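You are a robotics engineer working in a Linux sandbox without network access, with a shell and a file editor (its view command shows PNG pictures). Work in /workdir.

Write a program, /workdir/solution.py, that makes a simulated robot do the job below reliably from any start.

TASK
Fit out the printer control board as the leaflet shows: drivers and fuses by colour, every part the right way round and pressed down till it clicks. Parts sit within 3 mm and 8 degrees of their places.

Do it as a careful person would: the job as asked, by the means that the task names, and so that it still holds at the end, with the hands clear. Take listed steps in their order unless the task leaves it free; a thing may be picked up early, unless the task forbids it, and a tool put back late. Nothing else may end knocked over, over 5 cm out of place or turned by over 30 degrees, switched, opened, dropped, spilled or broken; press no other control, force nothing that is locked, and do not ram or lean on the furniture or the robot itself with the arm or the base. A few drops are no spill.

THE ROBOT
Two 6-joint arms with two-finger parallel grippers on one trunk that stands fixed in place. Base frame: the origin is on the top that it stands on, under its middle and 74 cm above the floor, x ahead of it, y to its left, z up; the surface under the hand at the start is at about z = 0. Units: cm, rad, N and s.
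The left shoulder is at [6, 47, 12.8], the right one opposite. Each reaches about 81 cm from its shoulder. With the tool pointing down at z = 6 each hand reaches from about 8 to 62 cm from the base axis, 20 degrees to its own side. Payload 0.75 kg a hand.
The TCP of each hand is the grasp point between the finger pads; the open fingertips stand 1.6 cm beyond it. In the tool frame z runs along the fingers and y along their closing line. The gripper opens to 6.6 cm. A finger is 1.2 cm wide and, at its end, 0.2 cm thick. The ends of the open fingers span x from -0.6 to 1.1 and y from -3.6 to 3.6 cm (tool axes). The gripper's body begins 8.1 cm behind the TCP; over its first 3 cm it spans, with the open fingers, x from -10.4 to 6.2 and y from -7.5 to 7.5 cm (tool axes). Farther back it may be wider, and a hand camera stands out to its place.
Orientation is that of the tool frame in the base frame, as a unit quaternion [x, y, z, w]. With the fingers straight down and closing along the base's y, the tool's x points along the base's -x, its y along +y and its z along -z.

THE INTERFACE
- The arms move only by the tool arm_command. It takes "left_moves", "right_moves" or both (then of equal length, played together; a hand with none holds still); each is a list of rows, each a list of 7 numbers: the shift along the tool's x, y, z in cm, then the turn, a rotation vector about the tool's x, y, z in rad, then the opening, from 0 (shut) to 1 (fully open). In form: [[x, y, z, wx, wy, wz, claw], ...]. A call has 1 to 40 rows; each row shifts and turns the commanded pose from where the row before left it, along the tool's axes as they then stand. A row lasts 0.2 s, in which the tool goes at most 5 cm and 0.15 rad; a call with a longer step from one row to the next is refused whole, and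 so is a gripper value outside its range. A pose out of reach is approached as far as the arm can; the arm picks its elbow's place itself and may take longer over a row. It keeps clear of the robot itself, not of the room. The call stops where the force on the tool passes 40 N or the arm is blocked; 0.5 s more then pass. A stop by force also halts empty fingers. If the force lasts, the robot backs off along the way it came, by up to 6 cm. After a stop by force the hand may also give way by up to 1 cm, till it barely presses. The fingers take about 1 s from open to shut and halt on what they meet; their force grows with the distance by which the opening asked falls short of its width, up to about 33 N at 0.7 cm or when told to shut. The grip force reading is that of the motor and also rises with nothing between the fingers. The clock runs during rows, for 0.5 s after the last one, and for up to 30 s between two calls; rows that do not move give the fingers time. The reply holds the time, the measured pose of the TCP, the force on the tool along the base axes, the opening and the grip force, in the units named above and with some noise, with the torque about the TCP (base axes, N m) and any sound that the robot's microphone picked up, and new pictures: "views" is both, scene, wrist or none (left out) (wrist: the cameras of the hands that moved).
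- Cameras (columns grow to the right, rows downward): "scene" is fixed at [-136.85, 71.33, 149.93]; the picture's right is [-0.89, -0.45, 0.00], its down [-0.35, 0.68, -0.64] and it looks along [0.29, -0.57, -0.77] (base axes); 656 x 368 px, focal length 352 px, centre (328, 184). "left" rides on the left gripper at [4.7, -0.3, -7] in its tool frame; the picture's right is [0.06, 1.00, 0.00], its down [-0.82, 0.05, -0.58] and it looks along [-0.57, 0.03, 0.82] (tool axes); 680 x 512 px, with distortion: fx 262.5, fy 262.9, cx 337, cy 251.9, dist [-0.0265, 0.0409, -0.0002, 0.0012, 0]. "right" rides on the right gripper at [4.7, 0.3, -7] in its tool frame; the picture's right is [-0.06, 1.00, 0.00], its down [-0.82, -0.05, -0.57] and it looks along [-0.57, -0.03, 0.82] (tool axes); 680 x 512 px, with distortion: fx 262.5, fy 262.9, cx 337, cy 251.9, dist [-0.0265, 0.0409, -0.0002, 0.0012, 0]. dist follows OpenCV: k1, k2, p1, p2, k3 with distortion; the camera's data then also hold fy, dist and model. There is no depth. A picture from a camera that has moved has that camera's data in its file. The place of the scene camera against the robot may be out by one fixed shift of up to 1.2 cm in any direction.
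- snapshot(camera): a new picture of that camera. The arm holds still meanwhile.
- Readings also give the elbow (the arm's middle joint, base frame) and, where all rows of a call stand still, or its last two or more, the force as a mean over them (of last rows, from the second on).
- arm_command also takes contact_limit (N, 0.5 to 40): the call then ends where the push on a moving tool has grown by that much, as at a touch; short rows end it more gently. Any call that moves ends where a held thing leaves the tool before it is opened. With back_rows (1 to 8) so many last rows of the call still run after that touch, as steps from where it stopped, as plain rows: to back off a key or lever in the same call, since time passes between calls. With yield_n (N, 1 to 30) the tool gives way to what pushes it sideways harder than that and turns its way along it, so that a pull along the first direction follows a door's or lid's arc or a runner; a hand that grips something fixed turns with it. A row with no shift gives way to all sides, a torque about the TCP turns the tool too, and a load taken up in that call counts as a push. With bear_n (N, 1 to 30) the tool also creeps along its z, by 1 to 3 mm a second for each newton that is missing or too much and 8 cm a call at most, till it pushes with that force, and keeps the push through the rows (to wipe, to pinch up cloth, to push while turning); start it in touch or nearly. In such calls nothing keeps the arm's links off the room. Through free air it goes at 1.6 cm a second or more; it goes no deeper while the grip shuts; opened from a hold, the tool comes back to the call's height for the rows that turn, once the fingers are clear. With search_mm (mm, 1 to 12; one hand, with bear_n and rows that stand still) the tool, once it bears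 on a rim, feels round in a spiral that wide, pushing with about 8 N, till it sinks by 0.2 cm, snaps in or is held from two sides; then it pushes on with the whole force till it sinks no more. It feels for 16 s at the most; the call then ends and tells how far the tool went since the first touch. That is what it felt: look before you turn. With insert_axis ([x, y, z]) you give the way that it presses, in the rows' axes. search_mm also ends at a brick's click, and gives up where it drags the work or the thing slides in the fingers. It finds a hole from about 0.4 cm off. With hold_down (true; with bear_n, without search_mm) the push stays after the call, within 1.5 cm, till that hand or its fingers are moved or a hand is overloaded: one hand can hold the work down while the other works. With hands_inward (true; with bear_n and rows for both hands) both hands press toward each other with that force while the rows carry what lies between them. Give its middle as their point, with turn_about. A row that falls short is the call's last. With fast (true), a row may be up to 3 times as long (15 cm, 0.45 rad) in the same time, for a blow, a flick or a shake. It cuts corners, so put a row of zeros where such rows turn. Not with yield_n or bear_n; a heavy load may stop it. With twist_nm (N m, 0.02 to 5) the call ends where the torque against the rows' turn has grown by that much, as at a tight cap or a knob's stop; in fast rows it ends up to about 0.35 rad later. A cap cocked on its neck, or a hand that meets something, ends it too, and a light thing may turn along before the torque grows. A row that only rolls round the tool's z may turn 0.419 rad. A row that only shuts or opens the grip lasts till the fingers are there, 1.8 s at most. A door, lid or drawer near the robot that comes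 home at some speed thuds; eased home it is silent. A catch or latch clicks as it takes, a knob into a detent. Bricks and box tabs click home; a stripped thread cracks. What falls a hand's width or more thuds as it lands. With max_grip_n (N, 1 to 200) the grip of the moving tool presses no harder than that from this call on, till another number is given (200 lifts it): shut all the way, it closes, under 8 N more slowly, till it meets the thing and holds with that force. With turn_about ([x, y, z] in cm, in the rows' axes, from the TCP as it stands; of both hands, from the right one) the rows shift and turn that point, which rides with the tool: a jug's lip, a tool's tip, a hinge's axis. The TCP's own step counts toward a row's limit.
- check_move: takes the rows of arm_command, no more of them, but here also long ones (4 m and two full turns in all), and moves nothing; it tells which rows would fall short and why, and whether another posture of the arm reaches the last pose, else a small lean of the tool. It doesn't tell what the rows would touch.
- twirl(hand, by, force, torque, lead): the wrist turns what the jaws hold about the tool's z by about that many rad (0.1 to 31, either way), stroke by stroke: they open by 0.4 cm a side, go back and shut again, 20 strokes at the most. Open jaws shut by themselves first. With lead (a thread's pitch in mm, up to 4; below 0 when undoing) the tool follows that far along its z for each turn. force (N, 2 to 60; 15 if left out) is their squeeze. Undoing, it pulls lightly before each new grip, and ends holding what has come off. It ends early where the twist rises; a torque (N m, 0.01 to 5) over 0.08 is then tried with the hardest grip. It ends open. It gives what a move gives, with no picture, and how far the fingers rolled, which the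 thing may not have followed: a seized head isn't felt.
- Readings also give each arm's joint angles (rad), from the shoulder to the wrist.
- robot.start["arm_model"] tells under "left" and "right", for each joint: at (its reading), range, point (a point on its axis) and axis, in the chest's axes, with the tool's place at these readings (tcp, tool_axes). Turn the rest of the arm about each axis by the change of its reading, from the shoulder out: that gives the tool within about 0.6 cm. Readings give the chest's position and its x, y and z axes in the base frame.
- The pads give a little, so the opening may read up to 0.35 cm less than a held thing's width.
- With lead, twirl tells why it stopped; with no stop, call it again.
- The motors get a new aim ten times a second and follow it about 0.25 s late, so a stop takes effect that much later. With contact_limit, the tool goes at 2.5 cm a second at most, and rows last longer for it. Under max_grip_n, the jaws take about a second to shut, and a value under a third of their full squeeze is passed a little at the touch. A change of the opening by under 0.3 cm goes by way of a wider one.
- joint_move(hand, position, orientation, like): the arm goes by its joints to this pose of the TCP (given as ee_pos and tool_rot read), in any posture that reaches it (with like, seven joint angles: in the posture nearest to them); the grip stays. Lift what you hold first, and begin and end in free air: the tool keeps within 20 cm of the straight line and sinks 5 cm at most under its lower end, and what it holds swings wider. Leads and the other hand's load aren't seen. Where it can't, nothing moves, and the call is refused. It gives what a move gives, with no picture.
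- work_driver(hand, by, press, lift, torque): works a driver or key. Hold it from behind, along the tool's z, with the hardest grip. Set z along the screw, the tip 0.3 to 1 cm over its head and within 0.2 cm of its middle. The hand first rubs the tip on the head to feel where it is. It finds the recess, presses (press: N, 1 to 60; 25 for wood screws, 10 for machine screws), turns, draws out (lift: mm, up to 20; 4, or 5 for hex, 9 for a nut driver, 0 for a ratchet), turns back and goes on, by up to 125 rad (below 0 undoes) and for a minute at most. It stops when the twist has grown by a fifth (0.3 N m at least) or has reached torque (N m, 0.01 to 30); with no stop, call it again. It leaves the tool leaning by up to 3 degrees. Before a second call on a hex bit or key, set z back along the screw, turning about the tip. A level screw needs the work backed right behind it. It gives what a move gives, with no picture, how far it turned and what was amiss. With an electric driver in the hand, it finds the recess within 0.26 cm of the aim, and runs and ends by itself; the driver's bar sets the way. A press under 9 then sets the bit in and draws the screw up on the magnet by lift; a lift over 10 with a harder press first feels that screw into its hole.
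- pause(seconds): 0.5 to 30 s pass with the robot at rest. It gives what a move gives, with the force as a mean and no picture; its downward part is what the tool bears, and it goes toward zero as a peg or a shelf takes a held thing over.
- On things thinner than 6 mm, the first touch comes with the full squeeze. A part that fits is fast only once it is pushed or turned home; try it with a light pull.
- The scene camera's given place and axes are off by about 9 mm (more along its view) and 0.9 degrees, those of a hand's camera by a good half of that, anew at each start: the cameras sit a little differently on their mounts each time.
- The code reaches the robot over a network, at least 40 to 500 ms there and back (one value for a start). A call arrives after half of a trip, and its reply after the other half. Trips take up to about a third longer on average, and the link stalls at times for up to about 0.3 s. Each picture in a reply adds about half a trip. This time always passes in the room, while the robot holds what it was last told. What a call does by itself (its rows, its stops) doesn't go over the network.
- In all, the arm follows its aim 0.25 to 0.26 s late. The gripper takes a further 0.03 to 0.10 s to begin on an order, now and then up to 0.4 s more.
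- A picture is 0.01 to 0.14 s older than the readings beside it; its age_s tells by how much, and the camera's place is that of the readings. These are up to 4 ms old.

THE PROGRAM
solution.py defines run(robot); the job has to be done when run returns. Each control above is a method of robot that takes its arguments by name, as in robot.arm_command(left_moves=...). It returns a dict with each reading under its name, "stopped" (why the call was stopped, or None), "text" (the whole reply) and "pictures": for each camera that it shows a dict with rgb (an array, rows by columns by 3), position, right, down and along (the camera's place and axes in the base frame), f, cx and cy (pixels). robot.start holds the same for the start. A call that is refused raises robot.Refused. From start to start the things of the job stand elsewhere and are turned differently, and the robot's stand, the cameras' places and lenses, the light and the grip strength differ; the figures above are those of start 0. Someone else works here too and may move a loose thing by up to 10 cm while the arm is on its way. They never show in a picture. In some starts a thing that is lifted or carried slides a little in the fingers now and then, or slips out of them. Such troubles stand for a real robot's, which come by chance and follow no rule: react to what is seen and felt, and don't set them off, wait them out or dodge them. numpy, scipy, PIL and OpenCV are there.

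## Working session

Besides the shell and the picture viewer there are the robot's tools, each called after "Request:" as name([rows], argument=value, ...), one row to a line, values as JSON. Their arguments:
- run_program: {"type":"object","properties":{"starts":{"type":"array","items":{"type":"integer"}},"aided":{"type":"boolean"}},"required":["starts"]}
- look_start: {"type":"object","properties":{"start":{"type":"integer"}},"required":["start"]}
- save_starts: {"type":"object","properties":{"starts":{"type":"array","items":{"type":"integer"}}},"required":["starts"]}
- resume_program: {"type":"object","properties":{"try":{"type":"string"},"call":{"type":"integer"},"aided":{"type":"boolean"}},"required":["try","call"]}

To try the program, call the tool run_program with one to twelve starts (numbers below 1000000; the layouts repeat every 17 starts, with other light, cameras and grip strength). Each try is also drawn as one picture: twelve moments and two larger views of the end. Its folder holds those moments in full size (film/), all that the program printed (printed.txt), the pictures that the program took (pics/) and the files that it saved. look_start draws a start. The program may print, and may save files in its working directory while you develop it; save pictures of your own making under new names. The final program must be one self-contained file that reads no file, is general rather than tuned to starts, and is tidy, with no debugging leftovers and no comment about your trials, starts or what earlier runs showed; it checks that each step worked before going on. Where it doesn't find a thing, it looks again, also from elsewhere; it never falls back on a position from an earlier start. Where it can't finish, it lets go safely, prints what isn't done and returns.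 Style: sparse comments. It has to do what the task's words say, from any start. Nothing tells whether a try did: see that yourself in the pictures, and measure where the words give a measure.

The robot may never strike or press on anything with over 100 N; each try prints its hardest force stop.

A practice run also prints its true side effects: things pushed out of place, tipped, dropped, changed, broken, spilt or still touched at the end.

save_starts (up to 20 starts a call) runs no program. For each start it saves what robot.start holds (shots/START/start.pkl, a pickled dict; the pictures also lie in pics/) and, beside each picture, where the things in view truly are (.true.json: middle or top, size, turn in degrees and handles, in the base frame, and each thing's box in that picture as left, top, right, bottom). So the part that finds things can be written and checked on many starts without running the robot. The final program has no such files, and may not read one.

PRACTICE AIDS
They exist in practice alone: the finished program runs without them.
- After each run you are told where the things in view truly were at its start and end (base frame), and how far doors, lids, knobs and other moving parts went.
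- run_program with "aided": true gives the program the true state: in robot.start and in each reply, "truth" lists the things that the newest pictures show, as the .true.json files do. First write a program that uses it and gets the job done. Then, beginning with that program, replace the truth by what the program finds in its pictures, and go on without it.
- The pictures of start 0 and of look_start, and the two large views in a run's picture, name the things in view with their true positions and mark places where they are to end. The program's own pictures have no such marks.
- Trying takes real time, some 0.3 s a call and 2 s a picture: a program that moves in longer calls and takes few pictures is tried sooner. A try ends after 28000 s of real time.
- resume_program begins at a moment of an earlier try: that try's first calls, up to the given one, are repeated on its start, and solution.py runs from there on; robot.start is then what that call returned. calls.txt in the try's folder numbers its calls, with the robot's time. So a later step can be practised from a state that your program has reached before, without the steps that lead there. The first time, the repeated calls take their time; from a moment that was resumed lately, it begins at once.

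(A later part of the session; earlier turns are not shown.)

```bash
cd /workdir; awk '$1>=324 && $1<=395' runs/022_start27/out.txt | cut -c1-170; awk '$1>=23 && $1<=62' runs/022_start27/out.txt | cut -c1-600;  awk '$1>=126 && $1<=146' runs/022_start27/out.txt | cut -c1-170; awk '$1>=212 && $1<=252' runs/022_start20/out.txt | cut -c1-170
```

```text
324 exam radio fit 0.94 a 0.93 d [-0.2 -0.3 1.0] 1 lead 0.63 B 3.54 at [27.1 -11.1 2.1] t1 err [-1.9 -3.6 -0.6] T2 y0
324 done radio
326 exam brown fuse fit 1.32 a 0.98 d [0.2 1.1 -0.1] 2 lead 1.30 B 2.80 at [6.8 -10.1 0.2] t90 err [-2.0 -1.8 -1.1] T90 y22
326 stage brown fuse right 4.94 tip [0.4 0.0 12.3] dir [-1.0 0.0 0.3] w 1.88 2.98 onward 6.88
329 pre brown fuse fit 0.85 a 0.96 d [-0.9 -0.0 -0.4] 0 err [-2.9 -1.9 -1.5] T90 y22
333 grip brown fuse miss 0.05 width -0.13 off [-0.2 -0.6 -0.7]
334 held brown fuse fit 0.50 a 0.95 d [0.1 -0.2 0.1] 0 err [-3.1 -1.0 -1.2] T90 y-124 gain 0.53 by [-2.0 13.1 45.9]
342 exam brown fuse fit 1.73 a 0.98 d [0.4 -0.7 -1.9] 2 lead 2.05 B 2.98 at [34.5 -0.1 0.2] t90 err [-1.5 -4.2 -1.2] T90 y43
342 stage brown fuse right 3.71 tip [0.3 0.0 12.4] dir [1.0 0.0 -0.0] w 1.88 2.98 onward 6.53
345 pre brown fuse fit 1.47 a 0.95 d [-0.2 0.2 0.3] 0 err [-1.7 -4.0 -0.9] T90 y41
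348 grip brown fuse miss 0.04 width -0.09 off [0.1 0.7 -0.6]
349 held brown fuse fit 1.76 a 0.94 d [0.4 -0.3 -0.7] 0 err [-0.8 -5.0 -2.1] T90 y102 gain 0.06 by [-0.1 -3.5 11.5]
357 exam brown fuse fit 1.30 a 0.89 d [-0.6 -1.1 1.5] 3 lead 1.35 B 2.68 at [34.5 -0.1 0.2] t90 err [-1.7 -5.4 -0.8] T90 y111
357 stage brown fuse left 3.61 tip [0.3 0.0 12.4] dir [1.0 0.0 -0.0] w 1.88 2.98 onward 6.53
361 pre brown fuse fit 1.91 a 0.95 d [0.7 2.6 0.0] 0 err [-1.0 -2.8 -0.7] T90 y54
366 grip brown fuse miss 0.10 width -0.10 off [-0.3 -0.8 1.0]
367 held brown fuse fit 1.44 a 0.94 d [-0.1 0.0 -0.3] 0 err [-0.9 -2.0 -0.5] T90 y-82 gain 0.05 by [-1.2 4.1 -8.0]
375 exam brown fuse fit 1.89 a 0.98 d [0.0 -0.0 -0.2] 3 lead 1.70 B 2.98 at [34.6 0.0 0.2] t90 err [-0.3 -3.0 -1.2] T90 y-29
375 stage brown fuse left 3.70 tip [0.3 0.0 12.4] dir [1.0 0.0 -0.0] w 1.88 2.98 onward 6.53
378 pre brown fuse fit 1.83 a 0.95 d [0.0 0.2 -0.1] 1 err [-0.3 -2.8 -1.2] T90 y-9
383 grip brown fuse miss 0.10 width -0.13 off [-1.5 -0.8 -1.9]
384 held brown fuse fit 1.47 a 0.94 d [-0.3 -0.1 -0.4] 0 err [-0.2 -2.2 -1.3] T90 y161 gain 0.06 by [-1.2 4.4 -7.1]
392 exam brown fuse fit 1.89 a 0.98 d [-0.1 -0.3 0.3] 3 lead 1.73 B 2.98 at [34.4 0.0 0.2] t90 err [-0.5 -2.8 -1.3] T90 y-18
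392 stage brown fuse left 3.72 tip [0.3 0.0 12.4] dir [1.0 0.0 -0.0] w 1.88 2.98 onward 6.53
395 pre brown fuse fit 1.85 a 0.95 d [-0.3 0.1 0.2] 1 err [-0.8 -2.7 -1.1] T90 y-5
23 board [23.5 -3.8 -90.1] 5
23 stock purple driver [37.0 22.7 0.5]; red driver [41.6 -0.2 0.2]; yellow driver [33.6 20.2 0.7]; pink driver [25.4 15.6 0.8]; heat sink [40.9 6.2 0.7]; heat sink [37.1 10.0 0.6]; heat sink [37.0 -23.0 0.8]; heat sink None; radio [10.0 -2.4 0.9]; brown fuse [6.8 -10.2 0.2]; red fuse [7.0 -22.1 0.2]; blue fuse [13.9 -33.8 3.4]; wide plug None; narrow plug [34.4 -6.7 1.0]; relay [34.1 36.9 1.0]; stick [21.0 13.0 2.8]; card [20.9 18.4 2.2];
26 exam sink pink driver fit 2.10 a 0.99 d [1.3 0.3 0.4] 2 lead 3.27 B 2.99 at [41.0 6.2 0.8] t0 err [-1.1 -2.7 -0.2] T0 y1
29 exam wide plug fit 0.40 a 0.70 d [6.3 3.1 -14.0] 94 lead 0.00 B 0.95 at [34.9 -6.4 0.3] t92
31 exam wide plug fit -0.06 a 0.42 d [-8.3 7.4 -7.6] 102 lead 0.43 B 0.60 at [21.7 -12.3 1.0] t75
33 exam wide plug fit 0.00 a 0.00 d [-14.5 1.5 -20.9] 177 lead 0.00 B 0.00 at [23.1 5.4 -0.4] t8
36 exam wide plug fit 0.32 a 0.67 d [-1.6 -4.7 -8.7] 137 lead 0.04 B 0.88 at [33.3 30.3 0.9] t100
39 exam wide plug fit 0.17 a 0.70 d [-7.6 -5.9 -8.4] 124 lead 0.06 B 0.83 at [27.7 -9.6 0.9] t122
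61 TROUBLE wide plug not found
126 grip yellow driver miss 0.06 width -0.09 off [0.5 0.2 -1.4]
127 held yellow driver fit 1.24 a 0.95 d [1.0 0.6 0.1] 0 err [1.1 -4.3 0.4] T0 y-0 gain 0.00 by [-0.6 -0.5 1.7]
130 held yellow driver fit 0.71 a 0.95 d [0.4 -0.0 -0.8] 0 err [0.5 -2.7 0.6] T0 y-0 gain 0.01 by [0.7 0.8 1.8]
130 hover yellow driver board [1.1 0.9 0.2]
131 poise yellow driver miss [-1.3 -2.8 3.4 -0.2]
132 STOP stopped in row 7 (left hand): the held thing left the tool; the commanded pose is now the  [-0.8 0.8 0.0]
133 poise yellow driver miss [-3.7 -3.9 -1.9 -0.3]
134 poise yellow driver miss [0.5 -0.9 1.8 0.2]
135 down yellow driver miss [-0.1 0.6 -2.4 0.0]
136 press 11 0.42 [0.3 -0.0] [2.5 -4.6 11.6] False
137 press 17 0.51 [0.4 -0.3] [-2.5 6.2 13.8] False
138 press 23 0.72 [0.6 -0.3] [-1.0 1.6 20.5] False
139 press 29 0.70 [0.6 -0.6] [-5.6 13.6 24.3] False
139 pressed yellow driver miss [0.6 0.1 -1.7 0.1] click False
143 exam yellow driver fit 1.83 a 0.97 d [-0.5 10.5 0.1] 1 lead 4.34 B 2.97 at [26.9 -1.8 2.0] t1 err [-0.2 -2.4 0.4] T1 y0
143 exam yellow driver fit 1.83 a 0.97 d [0.0 -0.0 -0.0] 0 lead 4.34 B 2.97 at [26.9 -1.8 2.0] t1 err [-0.2 -2.4 0.4] T1 y0
143 plan yellow driver right 3.61 tip [0.0 0.0 7.1] dir [0.0 0.0 -1.0] w 1.54 1.94
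213 check radio fit 0.28 a 0.96 d [-0.9 -0.0 -1.8] 1 err [5.1 -3.1 -0.3] T2 y-0
213 done radio
216 exam brown fuse fit 0.27 a 0.86 d [4.1 9.1 -7.5] 102 lead 0.25 B 1.26 at [26.9 34.2 0.1] t51
216 exam brown fuse fit 0.43 a 0.66 d [0.7 2.6 7.8] 136 lead 0.37 B 1.28 at [27.0 34.4 0.9] t81
218 exam brown fuse fit 0.36 a 0.76 d [-2.1 0.1 1.1] 21 lead 0.07 B 1.15 at [26.8 34.4 1.0] t90
219 exam brown fuse fit 0.41 a 0.81 d [-0.6 -1.6 0.1] 3 lead 0.26 B 1.35 at [26.7 34.3 1.0] t90
222 exam brown fuse fit 0.32 a 0.97 d [6.5 -8.4 -3.9] 24 lead 0.64 B 1.61 at [36.0 -37.9 0.9] t112 err [282.4 -88.6 6.4] T90 y-148
222 exam brown fuse fit 0.24 a 0.96 d [-3.0 -1.7 19.8] 116 lead 0.52 B 1.46 at [35.7 -38.0 2.9] t133 err [279.4 -90.4 26.2] T90 y6
223 exam brown fuse fit 0.54 a 0.89 d [1.9 2.2 -17.8] 142 lead 0.39 B 1.62 at [35.9 -37.8 1.1] t88
224 exam brown fuse fit 0.43 a 0.91 d [-1.6 0.7 1.6] 17 lead 0.43 B 1.56 at [35.8 -37.8 1.3] t89 err [279.8 -87.5 10.0] T90 y19
227 exam brown fuse fit 0.82 a 0.75 d [1.0 -0.6 -0.1] 4 lead 1.28 B 2.07 at [8.2 -29.1 0.3] t90 err [4.4 -0.7 -0.5] T90 y-144
227 stage brown fuse right 3.60 tip [0.3 0.0 12.4] dir [1.0 0.0 -0.0] w 1.88 2.98 onward 6.49
230 pre brown fuse fit 1.70 a 0.95 d [-0.2 -0.3 0.3] 0 err [4.2 -1.0 -0.2] T90 y-33
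233 grip brown fuse miss 0.07 width -0.07 off [-0.2 0.6 0.7]
234 held brown fuse fit 1.55 a 0.94 d [0.3 -0.4 -0.2] 0 err [4.1 -1.4 -0.5] T90 y-51 gain -0.01 by [-1.1 3.4 -10.5]
242 exam brown fuse fit 1.15 a 0.70 d [-0.7 -0.5 0.8] 3 lead 1.09 B 2.35 at [35.2 -0.1 0.2] t90 err [5.9 -3.8 -1.2] T90 y47
242 plan brown fuse left 7.35 tip [-2.7 0.0 11.9] dir [0.6 0.0 -0.8] w 1.88 2.98
246 pre brown fuse fit 1.13 a 0.91 d [1.4 0.5 1.8] 1 err [7.2 -3.3 0.5] T90 y81
251 grip brown fuse miss 0.05 width -0.08 off [0.2 0.3 -0.4]
252 held brown fuse fit 0.39 a 0.90 d [-0.0 0.0 0.2] 0 err [7.0 -2.6 0.7] T90 y85 gain -0.88 by [1.4 1.7 -5.8]
```

```bash
cd /workdir; wc -l src/*; cat src/j_job.py
```

```text
   179 src/a_geom.py
   160 src/b_models.py
   206 src/c_fit.py
   283 src/d_arm.py
    91 src/e_board.py
    79 src/f_space.py
   282 src/g_scene.py
   171 src/h_plan.py
   278 src/i_bench.py
   325 src/j_job.py
  2054 total
from i_bench import *

# ---------------------------------------------------------------- the job

# How far beside its seat a part is offered, try after try, along the camera's view.
OFFERS = (0, 0, 0, 0.2, -0.2)


class Fitter(Bench):
    def come_down(self, arm, hand, opening=None, views="wrist"):
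        """Brings a hand to a pose, the last of the way straight from above."""
        above = arm.reach(raised(hand, 1), -0.02)
        self.go(arm, above, opening)
        arm.jump(above)
        if stopped := arm.follow(arm.line(hand, stride=0.5), views=views):
            raise Trouble(stopped)

    def rise(self, arm, height, views="none"):
        if stopped := arm.follow(arm.line(raised(arm.hand(), height), stride=1), views=views):
            raise Trouble(stopped)

    def let_go(self, part, opening):
        """Opens the fingers while the hand still bears down a little, so that it pulls on no latch."""
        arm = self.working
        if part.held is not None and arm.width > part.grip - 0.15:
            part.pose = arm.hand() @ part.held
        part.held, arm.load = None, np.zeros((0, 3))
        arm.push(arm.joints, arm.hand()[:3, 3], -2 * Z, opening=opening)

    def check_hold(self, part):
        part.pose = self.working.hand() @ part.held
        if abs(self.working.width - part.grip) > min(0.25, 0.6 * part.grip):
            raise Trouble("it slipped out")

    def take_hold(self, part, plan):
        arm = plan.arm
        self.come_down(arm, raised(part.pose @ plan.grasp, 2), max(plan.wide, 2.8))
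        view = arm.view()
        found = self.track(part, view, part.middle, np.eye(3), (0.15, 0.15, 0.04), (0.005, 0.005, 0.03))
        report("pre", part, found, [view], boxes=self.boxes(part))  # DEV
        if found.fit + found.agreement > 0.5 and norm(found.middle - part.middle) < 0.6:
            part.pose = found.pose
        elif part.trouble != "it has moved":
            raise Trouble("it has moved")
        part.failed.append(plan.grasp)
        if plan.wide < 2.5:
            arm.send([], plan.wide)
        miss = arm.settle(part.pose @ plan.grasp, 0.07)
        if miss > 0.35:
            raise Trouble("the fingers met something")
        arm.relax(0)
        report("grip", part, miss=miss, width=arm.width - plan.width, off=gap(arm.hand(), part.pose @ plan.grasp)[:3] * 10)  # DEV
        if abs(arm.width + 0.09 - plan.width) > min(0.16, 0.4 * plan.width):
            arm.relax(min(arm.width + 0.6, OPEN))
            raise Trouble("the grip was wrong")
        ideal = inv(plan.grasp)
        part.held = nudge(ideal, gap(inv(arm.hand()) @ part.pose, ideal) * (1, 0, 1, 0, 1, 0))
        part.grip, arm.load = arm.width, carry(part.held, part.kind.shape.corners)

    def look_at_held(self, part, view):
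        """Corrects how a part sits in the fingers: by little, unless it has clearly slid."""
        self.check_hold(part)
        hand = view.arm.hand()
        found = self.track(part, view, hand[:3, 3], hand[:3, :3], (0.06, 0.03, 0.04), 0.003)
        slid = self.track(part, view, hand[:3, 3], hand[:3, :3], (0.2, 0.03, 0.2), (0.003, 0.1, 0.003),
                          ((0.3, 0, 0), (-0.3, 0, 0), (0.2, 0, 0.5)))
        report("held", part, found, [view], boxes=self.boxes(part), gain=slid.fit - found.fit, by=gap(inv(hand) @ slid.pose, part.held)[[0, 2, 4]] * (10, 10, 57))  # DEV
        part.pose = (slid if slid.fit > found.fit + 0.5 else found).pose
        part.held = inv(hand) @ part.pose

    def pick(self, part, plan):
        self.take_hold(part, plan)
        self.rise(plan.arm, 2.5, "wrist")
        self.look_at_held(part, plan.arm.view())

    def put_down(self, part, goal, opening):
        arm = self.working
        self.come_down(arm, raised(goal, 0.6) @ inv(part.held), views="none")
        self.check_hold(part)
        arm.follow(arm.line(raised(goal, -0.1) @ inv(part.held), stride=0.3))
        self.let_go(part, opening)
        self.rise(arm, 3)
        part.failed.clear()

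    def press(self, arm, point, way):
        """Presses down, harder and harder, till something clicks or stays stuck well short of the end of its way."""
        start = arm.hand()
        for force in (11, 17, 23, 29):
            before = arm.hand()[2, 3]
            joints = arm.reach(raised(start, before - start[2, 3]), -1)
            if arm.clicked or arm.push(joints, point, -force * Z, np.outer((6, -6, 0), SHAKE)):
                break
            *aside, sunk = (start - arm.hand())[:3, 3]
            say("press", force, sunk * 10, np.array(aside) * 10, arm.force, arm.clicked, quiet=True)  # DEV
            blocked = force > 20 and way - sunk > 0.4 and before - arm.hand()[2, 3] < 0.06
            if blocked or norm(aside) > 0.35 or sunk > way + 0.4:
                break

    def insert(self, part, plan):
        arm, depth = plan.arm, part.kind.depth
        seat, goal = inv(self.board.pose) @ plan.goal, plan.goal

        def miss(height):
            return gap(frame(aside + height * Z) @ goal, arm.hand() @ part.held)[[0, 1, 2, 5]]

        for _ in range(3):
            self.come_down(arm, raised(goal, depth + 0.6) @ inv(part.held))
            view, arm.clicked = arm.view(), False
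            self.look_at_held(part, view)
            goal = self.board_in(view) @ seat
            aside = OFFERS[part.offers % len(OFFERS)] * np.cross(arm.hand()[:3, 1], Z)
            part.offers += 1
            report("hover", part, goal=goal, board=gap(goal, plan.goal)[:3] * 10)  # DEV
            for _ in range(3):
                arm.guide(part.pose[:3, 3], np.minimum(miss(depth + 0.25), (1, 1, 0, 1)), (16, -13, 10, -7, 4, 0))
                report("poise", part, miss=miss(depth + 0.25) * (10, 10, 10, 57))  # DEV
                if norm(miss(0)[:2]) < 0.06 or -miss(0)[2] < depth - 0.1:
                    break
            if not arm.clicked:
                arm.guide(part.pose[:3, 3], miss(max(depth - 0.7, -0.1)), (-5, 5, -5, 5, -5, 4, 0))
            report("down", part, miss=miss(0) * (10, 10, 10, 57))  # DEV
            if arm.clicked or -miss(0)[2] < max(depth - 0.08, 0.35):
                self.press(arm, goal[:3, 3], -miss(0)[2])
                report("pressed", part, miss=miss(0) * (10, 10, 10, 57), click=arm.clicked)  # DEV
                if arm.clicked or norm(miss(0)[:3]) < 0.25:
                    return
                self.rise(arm, depth + 1)
                break
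            self.rise(arm, depth + 0.6)
        raise Trouble("it did not go in")

    def press_home(self, part):
        """Presses on a part that stands in its seat, with the shut fingers."""
        top, space = part.pose @ frame(part.kind.shape.hi[2] * Z), self.space(part)
        hands = [top @ frame(R=facing(yaw * DEG, lean * DEG)) for yaw in range(45, 360, 90) for lean in (0, -15, 15)]
        cost, arm, hand = min(((strain(arm, hand), arm, hand) for arm in self.arms for hand in hands
                               if space.room(hand, hand_balls(0)) > 0.1), key=lambda option: option[0], default=(np.inf, 0, 0))
        if cost == np.inf:
            raise Trouble("no room to press")
        self.come_down(arm, raised(hand, 0.6), 0, "none")
        arm.clicked = False
        for height in (0.3, -0.15):
            arm.guide(hand[:3, 3], gap(raised(hand, height), arm.hand())[[0, 1, 2, 5]], (-8, 6, -4, 0))
        self.press(arm, hand[:3, 3], 0.3)
        part.clicked |= arm.clicked
        part.presses += 1
        report("home", part, click=arm.clicked, off=gap(arm.hand(), hand)[:3] * 10)  # DEV
        self.rise(arm, 2)

    def stuck(self, part):
        foot = carry(inv(self.board.pose) @ part.pose, part.kind.shape.vertices[part.kind.shape.vertices[:, 2] < 0.01])
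        return part.pose[2, 2] > 0.985 and foot[:, 2].max() < PCB - 0.35 and over_pcb(foot).any()

    def slide_off(self, part):
        """Works a part whose legs are caught under the PCB to its edge, and puts it on the table."""
        board, kind = self.board.pose, part.kind
        part.pose = frame(part.pose[:3, 3], rot(heading(part.pose) * Z))
        fittings = Space([(inv(board) @ T, lo, hi, colour) for T, lo, hi, colour in self.boxes(part, PLATE)[1:]
                          if norm(carry(T, np.add(lo, hi) / 2) - part.middle) < 14])
        plan = plan_slide(self.arms, kind, part.pose, board, self.space(part), fittings, part.failed)
        if plan.cost == np.inf:
            raise Trouble("no grasp")
        report("slide", part, plan=plan, steps=len(plan.way))  # DEV
        self.take_hold(part, plan)
        arm, force, passed = plan.arm, 5, 0
        way = [frame(arm.hand()[:3, 3] - plan.way[0][:3, 3]) @ hand for hand in plan.way]
        way += [frame((way[-1] - way[max(len(way) - 5, 0)])[:3, 3] * k / 3) @ way[-1] for k in range(1, 8)]
        for _ in range(90):
            hand = arm.hand()
            passed += np.argmin([norm(gap(each, hand) * (1, 1, 0, 0, 0, 0.5)) for each in way[passed:]])
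            self.check_hold(part)
            if passed >= len(plan.way) or not over_pcb(carry(inv(board) @ part.pose, kind.shape.vertices)).any():
                break
            ahead = (way[passed + 4] - hand)[:3, 3] * (1, 1, 0)
            pull = min(force, 25) * ahead / max(norm(ahead), 0.3)
            stopped = arm.push(arm.reach(way[passed + 1], -1), hand[:3, 3], pull, np.outer((0, 1, -1, 1, -1, 0), 0.14 * np.eye(6)[5]))
            moved = norm(gap(arm.hand(), hand) * (1, 1, 0, 0, 0, 1))
            say("drag", passed, force, moved, gap(arm.hand(), way[passed])[[0, 1, 2, 5]], arm.width, quiet=True)  # DEV
            force = max(force + 2 * int(moved < 0.15) - 2 * int(moved > 0.4), 3)
            if stopped or force > 35:
                raise Trouble("it is stuck")
        arm.relax()
        low = arm.hand()[2, 3]
        self.rise(arm, 1)
        if arm.hand()[2, 3] < low + 0.5:
            raise Trouble("it is stuck")
        self.rise(arm, 2)
        self.set_aside(part)

    def set_aside(self, part):
        """Puts a held part on the table, tilted as it is."""
        arm, space, options = self.working, self.space(part), []
        self.check_hold(part)
        for spot, yaw in itertools.product(self.free_spots(part), np.arange(-180, 180, 30) * DEG):
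            R = rot(yaw * Z) @ part.pose[:3, :3]
            goal = frame(spot - (part.kind.shape.vertices @ R[2]).min() * Z, R)
            hand = goal @ inv(part.held)
            options.append((strain(arm, hand) + 0.1 * abs(yaw) + squeeze(space, raised(hand, 0.2), arm.width)[0], goal))
        self.put_down(part, min(options, key=lambda option: option[0])[1], arm.width + 1.2)

    def off_seat(self, part, board):
        """How far a part is from its seat: sideways, upward, and turned."""
        seat = board @ part.seat
        shift = part.middle - carry(seat, part.kind.shape.middle)
        return np.array([norm(shift[:2]), abs(shift[2]), part.kind.turn_between(part.pose, seat)])

    def confirm(self, part, view):
        """Counts a part as fitted if a picture shows it in its seat."""
        board = self.board_in(view)
        part.pose = board @ inv(self.board.pose) @ part.pose
        found = self.track(part, view, part.pose[:3, 3], np.eye(3), (0.08, 0.08, 0.05), 0.04)
        report("check", part, found, [view], boxes=self.boxes(part), seat=board @ part.seat)  # DEV
        part.pose = found.pose
        if found.agreement > 0.6 and (self.off_seat(part, board) < (0.25, 0.2, 5 * DEG)).all():
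            self.accept(part)

    def accept(self, part):
        part.fitted, part.pose = True, self.board.pose @ part.seat
        self.board.features.pop(part.base or SOCKETS[part.name], None)
        if not part.base:
            self.board.features[part] = part.kind.shape.moved(part.seat)
        report("done", part)  # DEV

    def press_again(self):
        """Presses on the parts near which a latch was heard to open, till it has clicked again."""
        def unlatched():
            return sum(part.fitted and part.clicked for part in self.parts) - sum(arm.latches for arm in self.arms)

        for arm in self.arms:
            places, arm.pops = arm.pops, []
            for place in places:
                fitted = sorted((part for part in self.parts if part.fitted), key=lambda part: norm(part.middle - place))
                for part in [part for part in fitted if not any(each.base is part for each in fitted)][:3]:
                    for _ in range(2):
                        if unlatched() > 0:
                            say("AGAIN", part.name)  # DEV
                            self.press_home(part)
        self.working.latches += unlatched()

    def advance(self, part):
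        """Does the next thing that brings a part nearer to being fitted."""
        self.find(part)
        off = self.off_seat(part, self.board.pose)
        if (part.clicked or part.presses > 1) and (off < (0.3, 0.25, 7 * DEG)).all():
            return self.accept(part)
        if part.presses < 2 and (off < (0.35, 0.6 * part.kind.depth + 0.1, 12 * DEG)).all():
            return self.press_home(part)
        part.clicked, part.presses = False, 0
        if self.stuck(part):
            return self.slide_off(part)
        seats, space = [self.board.pose @ part.seat @ turn for turn in part.kind.turns], self.space(part)
        plan = min(plan_moves(self.arms, part.kind, part.pose, seats, space, part.failed), key=COST)
        if plan.cost > 9:
            first, onward = plan_stopover(self.arms, part.kind, part.pose, seats, space, self.free_spots(part), part.failed)
            if first.cost < np.inf and (plan.cost == np.inf or max(first.cost, onward) < plan.cost - 1):
                report("stage", part, plan=first, onward=onward)  # DEV
                self.pick(part, first)
                return self.put_down(part, first.goal, first.loose)
        if plan.cost == np.inf:
            raise Trouble("no grasp")
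        report("plan", part, plan=plan)  # DEV
        self.pick(part, plan)
        self.insert(part, plan)
        self.let_go(part, plan.loose)
        self.rise(plan.arm, 2.5, "wrist")
        part.clicked, part.pose = plan.arm.clicked, plan.goal
        if part.clicked:
            self.confirm(part, plan.arm.view())

    def recover(self, part):
        """Gets the hand empty and clear after a step has failed."""
        arm = self.working
        with contextlib.suppress(Trouble):
            if part.held is not None and not self.stuck(part):
                self.set_aside(part)
        if part.held is not None:
            part.pose = arm.hand() @ part.held
            self.let_go(part, min(part.grip + 0.6, OPEN))
            part.pose = raised(part.pose, min(2 - part.middle[2], 0))
        with contextlib.suppress(Trouble):
            self.rise(arm, 2.5)

    def persist(self, part, step, done):
        for _ in range(14):
            try:
                if done() or part.searches > 3:
                    return
                if give_up(part): return  # DEV
                step(part)
            except Trouble as trouble:
                say("TROUBLE", part.name, str(trouble)[:60])  # DEV
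                part.trouble = str(trouble)
                self.recover(part)

    def clear_away(self, part):
        self.find(part)
        if self.stuck(part):
            self.slide_off(part)
        else:
            part.cleared = True

    def work(self):
        self.take_stock(self.get_bearings())
        report("stock", self.parts)  # DEV
        for part in self.parts:
            self.persist(part, self.clear_away, lambda: part.cleared or part.pose is not None and (
                abs(carry(inv(self.board.pose), part.middle)[:2]) > (11.5, 7.7)).any())
        for part in self.parts:
            if not wanted(part): continue  # DEV
            if not part.base or part.base.fitted:
                self.persist(part, self.advance, lambda: part.fitted)
                with contextlib.suppress(Trouble):
                    self.press_again()


def run(robot):
    fitter = Fitter(robot)
    try:
        fitter.work()
        fitter.go(fitter.working, fitter.parked(fitter.working), OPEN)
    except Trouble as trouble:
        print("Stopped:", trouble)
    for part in fitter.parts:
        if not part.fitted:
            print(f"Not fitted: the {part.name} ({part.trouble})")
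```

```bash
cd /workdir; cat src/d_arm.py
```

```text
from c_fit import *

# ---------------------------------------------------------------- the arms
# A hand's frame has the tool's axes and lies between the fingertips.

UPPER_ARM, CRANK, FOREARM, WRIST = np.hypot(5.955, 30), np.arctan2(5.955, 30), 30.0, 19.98
LIMITS = np.array([(-2.9, 2.9), (-1.7, 1.17), (0.5, 3.0), (-2.0, 2.0), (0.3, 2.13), (-2.98, 2.98)])
TIPS = frame((0.37, 0, 1.58))
DOWN = np.diag([-1.0, 1, -1])
OPEN = 6.6
STIFFNESS = np.array([7000, 33000, 30000, 7500, 7500, 2000])
SHAKE = np.array([0, 0, 0, -1, 1, -1]) / 1000
LEVERS = np.array([1, 1, 0.4, 2, 2, 2])
# How far the readings may be out: six joint offsets, the camera's shift and turn, the sag of two joints.
SPREAD = np.r_[np.array([1.2, 0.8, 0.8, 2.6, 1.6, 2.4]) * DEG, 0.33, 0.33, 0.5, [0.007] * 5]
# A finger's sections: distance from the tip, least and most x, least and most y from the pad.
FINGER = np.array([(0, -0.485, 0.485, 0, 0.18), (2.5, -1.385, 0.985, 0.25, 1.265), (5, -2.35, 1.7, 0.5, 2.4),
                   (8, -3.6, 3.6, 0.8, 3.6)])


def facing(yaw, lean=0.0):
    """A hand that points down, its camera looking toward yaw; leaning raises the camera's side."""
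    return rot(yaw * Z) @ rot(lean * Y) @ DOWN


def finger(width, side, backs):
    sections = np.array([np.interp(backs, FINGER[:, 0], column) for column in FINGER.T]).T
    return np.array([[(x, side * (width / 2 + y), -back) for x in (x0, x1) for y in (y0, y1)]
                     for back, x0, x1, y0, y1 in sections])


def slopes_of(function, x):
    here = function(x)
    return np.array([(function(x + 1e-5 * step) - here) / 1e-5 for step in np.eye(len(x))]).T


def eased(count):
    return (1 - np.cos(np.linspace(0, np.pi, int(count) + 1)[1:])) / 2


class Arm:
    def __init__(self, robot, side):
        self.robot, self.side = robot, side
        self.sign = sign = 1 if side == "left" else -1
        self.mirror, self.shoulder = np.array([-sign, 1, 1, -sign, 1, -sign]), np.array([6, 47 * sign, 12.8])
        self.errors, self.guess, self.certainty = np.zeros(14), np.zeros(14), np.diag(SPREAD ** -2)
        self.gain, self.blur = np.ones(3, np.float32), 1.0
        self.aim, self.way, self.bias = None, np.zeros(6), np.zeros(6)
        self.opening, self.load = OPEN, np.zeros((0, 3))
        self.clicked, self.latches, self.pops = False, 0, []
        self.read(robot.start)
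        picture = robot.start["pictures"][side]
        axes = Rotation.from_matrix(np.array([picture[key] for key in ("right", "down", "along")]).T)
        self.mount = inv(self.hand()) @ frame(picture["position"], axes.as_matrix())

    def tool(self, joints):
        q1, q2, q3, q4, q5, q6 = joints * self.mirror
        base = rot(q1 * Z)
        forearm = base @ rot((q2 + q3) * Y)
        R = forearm @ rot(q4 * Z) @ rot(q5 * Y) @ rot(q6 * Z)
        elbow = self.shoulder + UPPER_ARM * base @ (np.sin(q2 + CRANK), 0, np.cos(q2 + CRANK))
        return frame(elbow + FOREARM * forearm[:, 2] + WRIST * R[:, 2], R)

    @staticmethod
    def offsets(joints, errors):
        upper, fore = np.sin(joints[1] + CRANK), np.sin(joints[1] + joints[2])
        return errors[:6] + (0, errors[12] * (0.6 * upper + 0.4 * fore), errors[13] * fore, 0, 0, 0)

    def hand(self, joints=None, errors=None):
        joints, errors = self.joints if joints is None else joints, self.errors if errors is None else errors
        return self.tool(joints + self.offsets(joints, errors)) @ TIPS

    def lens(self, errors=None):
        errors = self.errors if errors is None else errors
        return self.mount @ frame(errors[6:9], rot(errors[9:12]))

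    def camera(self, joints, errors=None):
        return self.hand(joints, errors) @ self.lens(errors)

    def reach(self, hand, spare=0.0):
        """The joint readings that put the hand there, or None."""
        tool = hand @ inv(TIPS)
        wrist = tool[:3, 3] - WRIST * tool[:3, 2] - self.shoulder
        cosine = (wrist @ wrist - UPPER_ARM ** 2 - FOREARM ** 2) / (2 * UPPER_ARM * FOREARM)
        bend, q1 = np.arccos(np.clip(cosine, -1, 1)), np.arctan2(wrist[1], wrist[0])
        upper = np.arctan2(norm(wrist[:2]), wrist[2]) - np.arctan2(np.sin(bend), UPPER_ARM / FOREARM + np.cos(bend))
        R = (rot(q1 * Z) @ rot((upper + bend) * Y)).T @ tool[:3, :3]
        joints = self.mirror * (q1, upper - CRANK, bend + CRANK, np.arctan2(R[1, 2], R[0, 2]),
                                np.arccos(np.clip(R[2, 2], -1, 1)), np.arctan2(R[2, 1], -R[2, 0]))
        joints = joints - self.offsets(joints, self.errors)
        return joints if (LIMITS[:, 0] + spare < joints).all() and (joints < LIMITS[:, 1] - spare).all() else None

    def jacobian(self, point):
        ride = inv(self.hand()) @ frame(point)
        return slopes_of(lambda joints: gap(self.hand(joints) @ ride, frame(point)), self.joints)

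    def read(self, reply):
        self.reply, self.width = reply, reply[self.side + "_width"]
        self.force = np.array(reply[self.side + "_force"])  # DEV
        joints = np.delete(reply[self.side + "_joint angles"], 2)
        tool = frame(reply[self.side + "_ee_pos"], Rotation.from_quat(reply[self.side + "_tool_rot"]).as_matrix())
        J = slopes_of(lambda q: gap(self.tool(q), tool), joints)
        noise = np.diag([100.0, 100, 100, 1, 1, 1])
        self.joints = joints + J.T @ np.linalg.solve(J @ J.T + noise, gap(tool, self.tool(joints)))
        for sound in re.findall("snap|click|pop", str(reply.get("heard"))):
            say("heard", sound, quiet=True)  # DEV
            self.clicked = sound != "pop"
            self.latches += 1 if self.clicked else -1
            self.pops += [] if self.clicked else [self.hand()[:3, 3]]

    @staticmethod
    def friction(joints):
        """The middle and half width of the band by which each joint may stay behind its aim."""
        out = np.sin(joints[1] + CRANK)
        return np.array([[0.3, -11.5 - 15.8 * out, -6, 1.5, -1, -0.4], [2.6, 9 + 7.8 * out, 5.3, 2.7, 3.3, 2]]) / 1000

    def jump(self, joints):
        """Goes by the joints; unlike rows, this leaves no doubt about the motors' aim."""
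        self.aim, self.bias = joints + self.friction(joints)[0], np.zeros(6)
        tool = self.tool(self.aim)
        try:
            self.read(self.robot.joint_move(hand=self.side, position=tool[:3, 3].tolist(),
                                            orientation=Rotation.from_matrix(tool[:3, :3]).as_quat().tolist(),
                                            like=np.insert(self.aim, 2, 0).tolist()))
        except self.robot.Refused:
            say("jump refused")  # DEV
            self.aim = self.joints + self.friction(self.joints)[0]
        self.learn(False)

    def learn(self, sliding):
        middle, half = self.friction(self.joints)
        lag = self.aim - self.joints - middle
        self.way = np.where(sliding, self.way, np.clip((lag - self.bias) / half, -1, 1))
        self.bias = np.clip(lag - self.way * half, -0.012, 0.012)

    def send(self, aims, opening=None, views="none"):
        """Takes the motors' aim through a list; tells why the arm stopped early, if it did."""
        self.opening = self.opening if opening is None else opening
        rows = []
        for aim in aims:
            step = inv(self.tool(self.aim)) @ self.tool(aim)
            count = int(max(norm(step[:3, 3]) / 4.95, norm(rotvec(step)) / 0.149)) + 1
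            turn, self.aim = rotvec(step) / count, aim
            rows += [[*rot(-k * turn) @ step[:3, 3] / count, *turn] for k in range(count)]
        rows = [[*map(float, row), float(self.opening / OPEN)] for row in rows + [[0] * 6]]
        while rows:
            now, rows = rows[:40], rows[40:]
            self.read(self.robot.arm_command(**{self.side + "_moves": now}, views="none" if rows else views))
            if stopped := self.reply["stopped"]:
                say("STOP", stopped[:90], self.force)  # DEV
                self.jump(self.joints)
                return stopped
        return None

    def follow(self, path, opening=None, views="none"):
        """Takes the joints through a list of readings, aiming as far ahead as their friction needs."""
        start = last = self.joints
        aims = []
        for joints in path:
            (middle, half), moving = self.friction(joints), abs(joints - last) > 2e-4
            self.way, last = np.where(moving, np.sign(joints - last), self.way), np.where(moving, joints, last)
            self.bias = self.bias * (abs(joints - start) < 0.06)
            aims.append(joints + middle + self.bias + self.way * half)
        stopped = self.send(aims, opening, views)
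        if not stopped:
            self.learn((self.joints - start) * self.way > 1e-3)
        return stopped

    def guide(self, point, shift, shakes):
        """Lowers a point of the hand by the shoulder and steers it (x, y, z, yaw) by the wrist, shaken free of friction."""
        used, step = [1, 3, 4, 5], np.zeros(6)
        step[used] = np.linalg.solve(self.jacobian(point)[np.ix_((0, 1, 2, 5), used)], shift)
        way = self.way * (1, 0, 1, 0, 0, 0) + (0, 1, 0, 0, 0, 0)
        start, self.way = self.aim + (way - self.way) * self.friction(self.joints)[1], way
        parts = np.minimum(np.arange(1, len(shakes) + 1) / (len(shakes) - 1), 1)
        stopped = self.send([start + part * step + shake * SHAKE for part, shake in zip(parts, shakes)])
        self.learn(not stopped)
        return stopped

    def push(self, joints, point, force, offsets=(0,), opening=None):
        """Bears on something with a force while the motors' aim goes through some offsets."""
        (middle, half), J = self.friction(joints), self.jacobian(point)
        way = np.tanh(20 * np.linalg.solve(J, np.r_[force, 0, 0, 0]))
        aim = joints + middle + 0.7 * way * half + force @ J[:3] / STIFFNESS
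        stopped = self.send([aim + offset for offset in offsets], opening)
        self.bias = np.zeros(6)
        return stopped

    def relax(self, opening=None, views="none"):
        """Takes all push out of the joints, and then moves the fingers."""
        self.way, self.bias = np.zeros((2, 6))
        return self.send([self.joints + self.friction(self.joints)[0]], opening, views)

    def line(self, goal, start=None, stride=1.5):
        """The joint readings along a straight way of the hand, as far as it is in reach."""
        start = self.hand() if start is None else start
        way = gap(goal, start)
        count = 1 + 1.6 * max(norm(way[:3]) / stride, norm(way[3:]) / 0.12)
        path = [self.reach(nudge(start, way * part), -0.02) for part in eased(count)]
        return list(itertools.takewhile(lambda joints: joints is not None, path))

    def sweep(self, stops):
        """The joint readings, a row apart, along even turns of the joints from stop to stop."""
        fine = np.vstack([stops[0], *(np.linspace(a, b, 9)[1:] for a, b in zip(stops, stops[1:]))])
        tools = [self.tool(joints) for joints in fine]
        ways = [gap(a, b) for a, b in zip(tools, tools[1:])]
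        rows = np.cumsum([0] + [max(norm(way[:3]) / 3.6, norm(way[3:]) / 0.125, 1e-6) for way in ways])
        count = int(rows[-1]) + 4
        pace = np.minimum(np.minimum(0.4 * np.arange(1, count + 1), 0.12 * np.arange(count, 0, -1) ** 1.8), 1)
        return list(np.array([np.interp(np.cumsum(pace) / pace.sum() * rows[-1], rows, joint) for joint in fine.T]).T)

    def trim(self, goal):
        """The small step toward a pose that is surest, given that a joint which turns back has play."""
        J, miss = self.jacobian(goal[:3, 3]) * LEVERS[:, None], gap(goal, self.hand()) * LEVERS
        play, options = self.friction(self.joints)[1], []
        for used in map(np.array, itertools.product((0, 1), repeat=6)):
            step = np.linalg.solve((J * used).T @ (J * used) + 0.5 * np.eye(6), (J * used).T @ miss)
            doubt = used * (3e-4 + 0.2 * play * abs(np.sign(step) - self.way))
            options.append((((miss - J @ step) ** 2).sum() + ((J * doubt) ** 2).sum(), step))
        return self.joints + min(options, key=lambda option: option[0])[1]

    def settle(self, goal, tolerance):
        """Goes straight to a pose in free air and corrects what friction leaves; tells how far off it ends."""
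        stopped = self.follow(self.line(goal, stride=0.8))
        for left in range(3, -1, -1):
            miss = norm(gap(goal, self.hand()) * LEVERS)
            note("settle", miss=gap(goal, self.hand()), left=left, bias=self.bias, way=self.way)  # DEV
            if stopped or miss < tolerance or not left:
                return miss
            stopped = self.follow([self.trim(goal)])

    def view(self):
        pictures = self.reply["pictures"] or self.robot.snapshot(camera=self.side)["pictures"]
        view = View(pictures[self.side])
        view.index = note("view", side=self.side, joints=self.joints, width=self.width)  # DEV
        view.arm, view.joints, view.opening = self, self.joints, self.width
        return self.develop(view)

    def develop(self, view):
        view.rgb *= self.gain
        view.blur, view.clear, view.camera = self.blur, view.inside.copy(), self.camera(view.joints)
        for side, (backs, margin) in itertools.product((-1, 1), (((0, 2.5), 2), ((2.5, 5), 4), ((5, 8), 6))):
            view.blank(view.clear, carry(inv(self.lens()), finger(view.opening, side, backs).reshape(-1, 3)), margin)
        return view

    def learn_camera(self, views):
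        """Takes the colour cast from the mat, and the blur and the camera's place from the open fingers."""
        pixels = np.vstack([smooth(view.rgb, 2)[:240:4, ::4].reshape(-1, 3) for view in views]) + 1
        red, blue = np.log(pixels[:, ::2] / pixels[:, 1:2]).T
        mat = pixels[(-0.3 < red) & (red < -0.05) & (-0.2 < blue) & (blue < 0.1) & (red + blue < -0.1)]
        self.gain = MAT / np.median(mat[mat[:, 1] > 0.7 * np.percentile(mat[:, 1], 80)], 0)
        green = np.sort([view.rgb[..., 1] for view in views], 0)[-2] * self.gain[1]
        calm, square = cv2.medianBlur(green, 5), np.ones((9, 9))
        light = np.maximum(smooth(cv2.dilate(calm, square), 1), 90)
        dark = np.minimum(smooth(cv2.erode(calm, square), 1), 45)
        shade = (green - dark) / (light - dark)
        fine = cv2.resize(shade, None, fx=3, fy=3, interpolation=cv2.INTER_CUBIC)
        labels = cv2.connectedComponents((fine < 0.5).astype(np.uint8))[1]
        fingers = (np.isin(labels, labels[len(labels) * 2 // 3]) & (labels > 0)).astype(np.uint8)
        inner, outer = (cv2.distanceTransform(mask, cv2.DIST_L2, 0) for mask in (fingers, 1 - fingers))
        distance = smooth(np.where(fingers, 0.5 - inner, outer - 0.5).astype(np.float32) / 3, 3)
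        outline = []
        for tip, root in (finger(OPEN, side, (0, 2.5)) for side in (-1, 1)):
            for a, b, count in ((tip[3], root[3], 14), (tip[2], tip[0], 10), (tip[0], root[0], 14)):
                outline += list(np.linspace(a, b, count)[1:-1])

        def drawn(errors):
            return views[0].project(carry(inv(self.lens(errors)), np.array(outline))).T[::-1]

        def misses(errors):
            return map_coordinates(distance, 3 * drawn(errors) + 1, float, 1, "nearest") / 0.5

        for turn in range(16):
            prior = np.diag(SPREAD ** -2 * np.r_[[1] * 9, [1e4 if turn < 8 else 1] * 3, 1, 1])
            miss, J = misses(self.errors), slopes_of(misses, self.errors)
            weighted = J.T / np.sqrt(1 + miss ** 2)
            self.certainty = weighted @ J + prior
            self.errors = self.errors - np.linalg.solve(self.certainty, weighted @ miss + prior @ self.errors)
        self.guess = self.errors
        steepness = np.median(map_coordinates(3 * np.hypot(*np.gradient(fine)), 3 * drawn(self.errors) + 1, order=1))
        self.blur = float(np.clip(0.4 / steepness, 0.6, 2))
        for view in views:
            self.develop(view)
```

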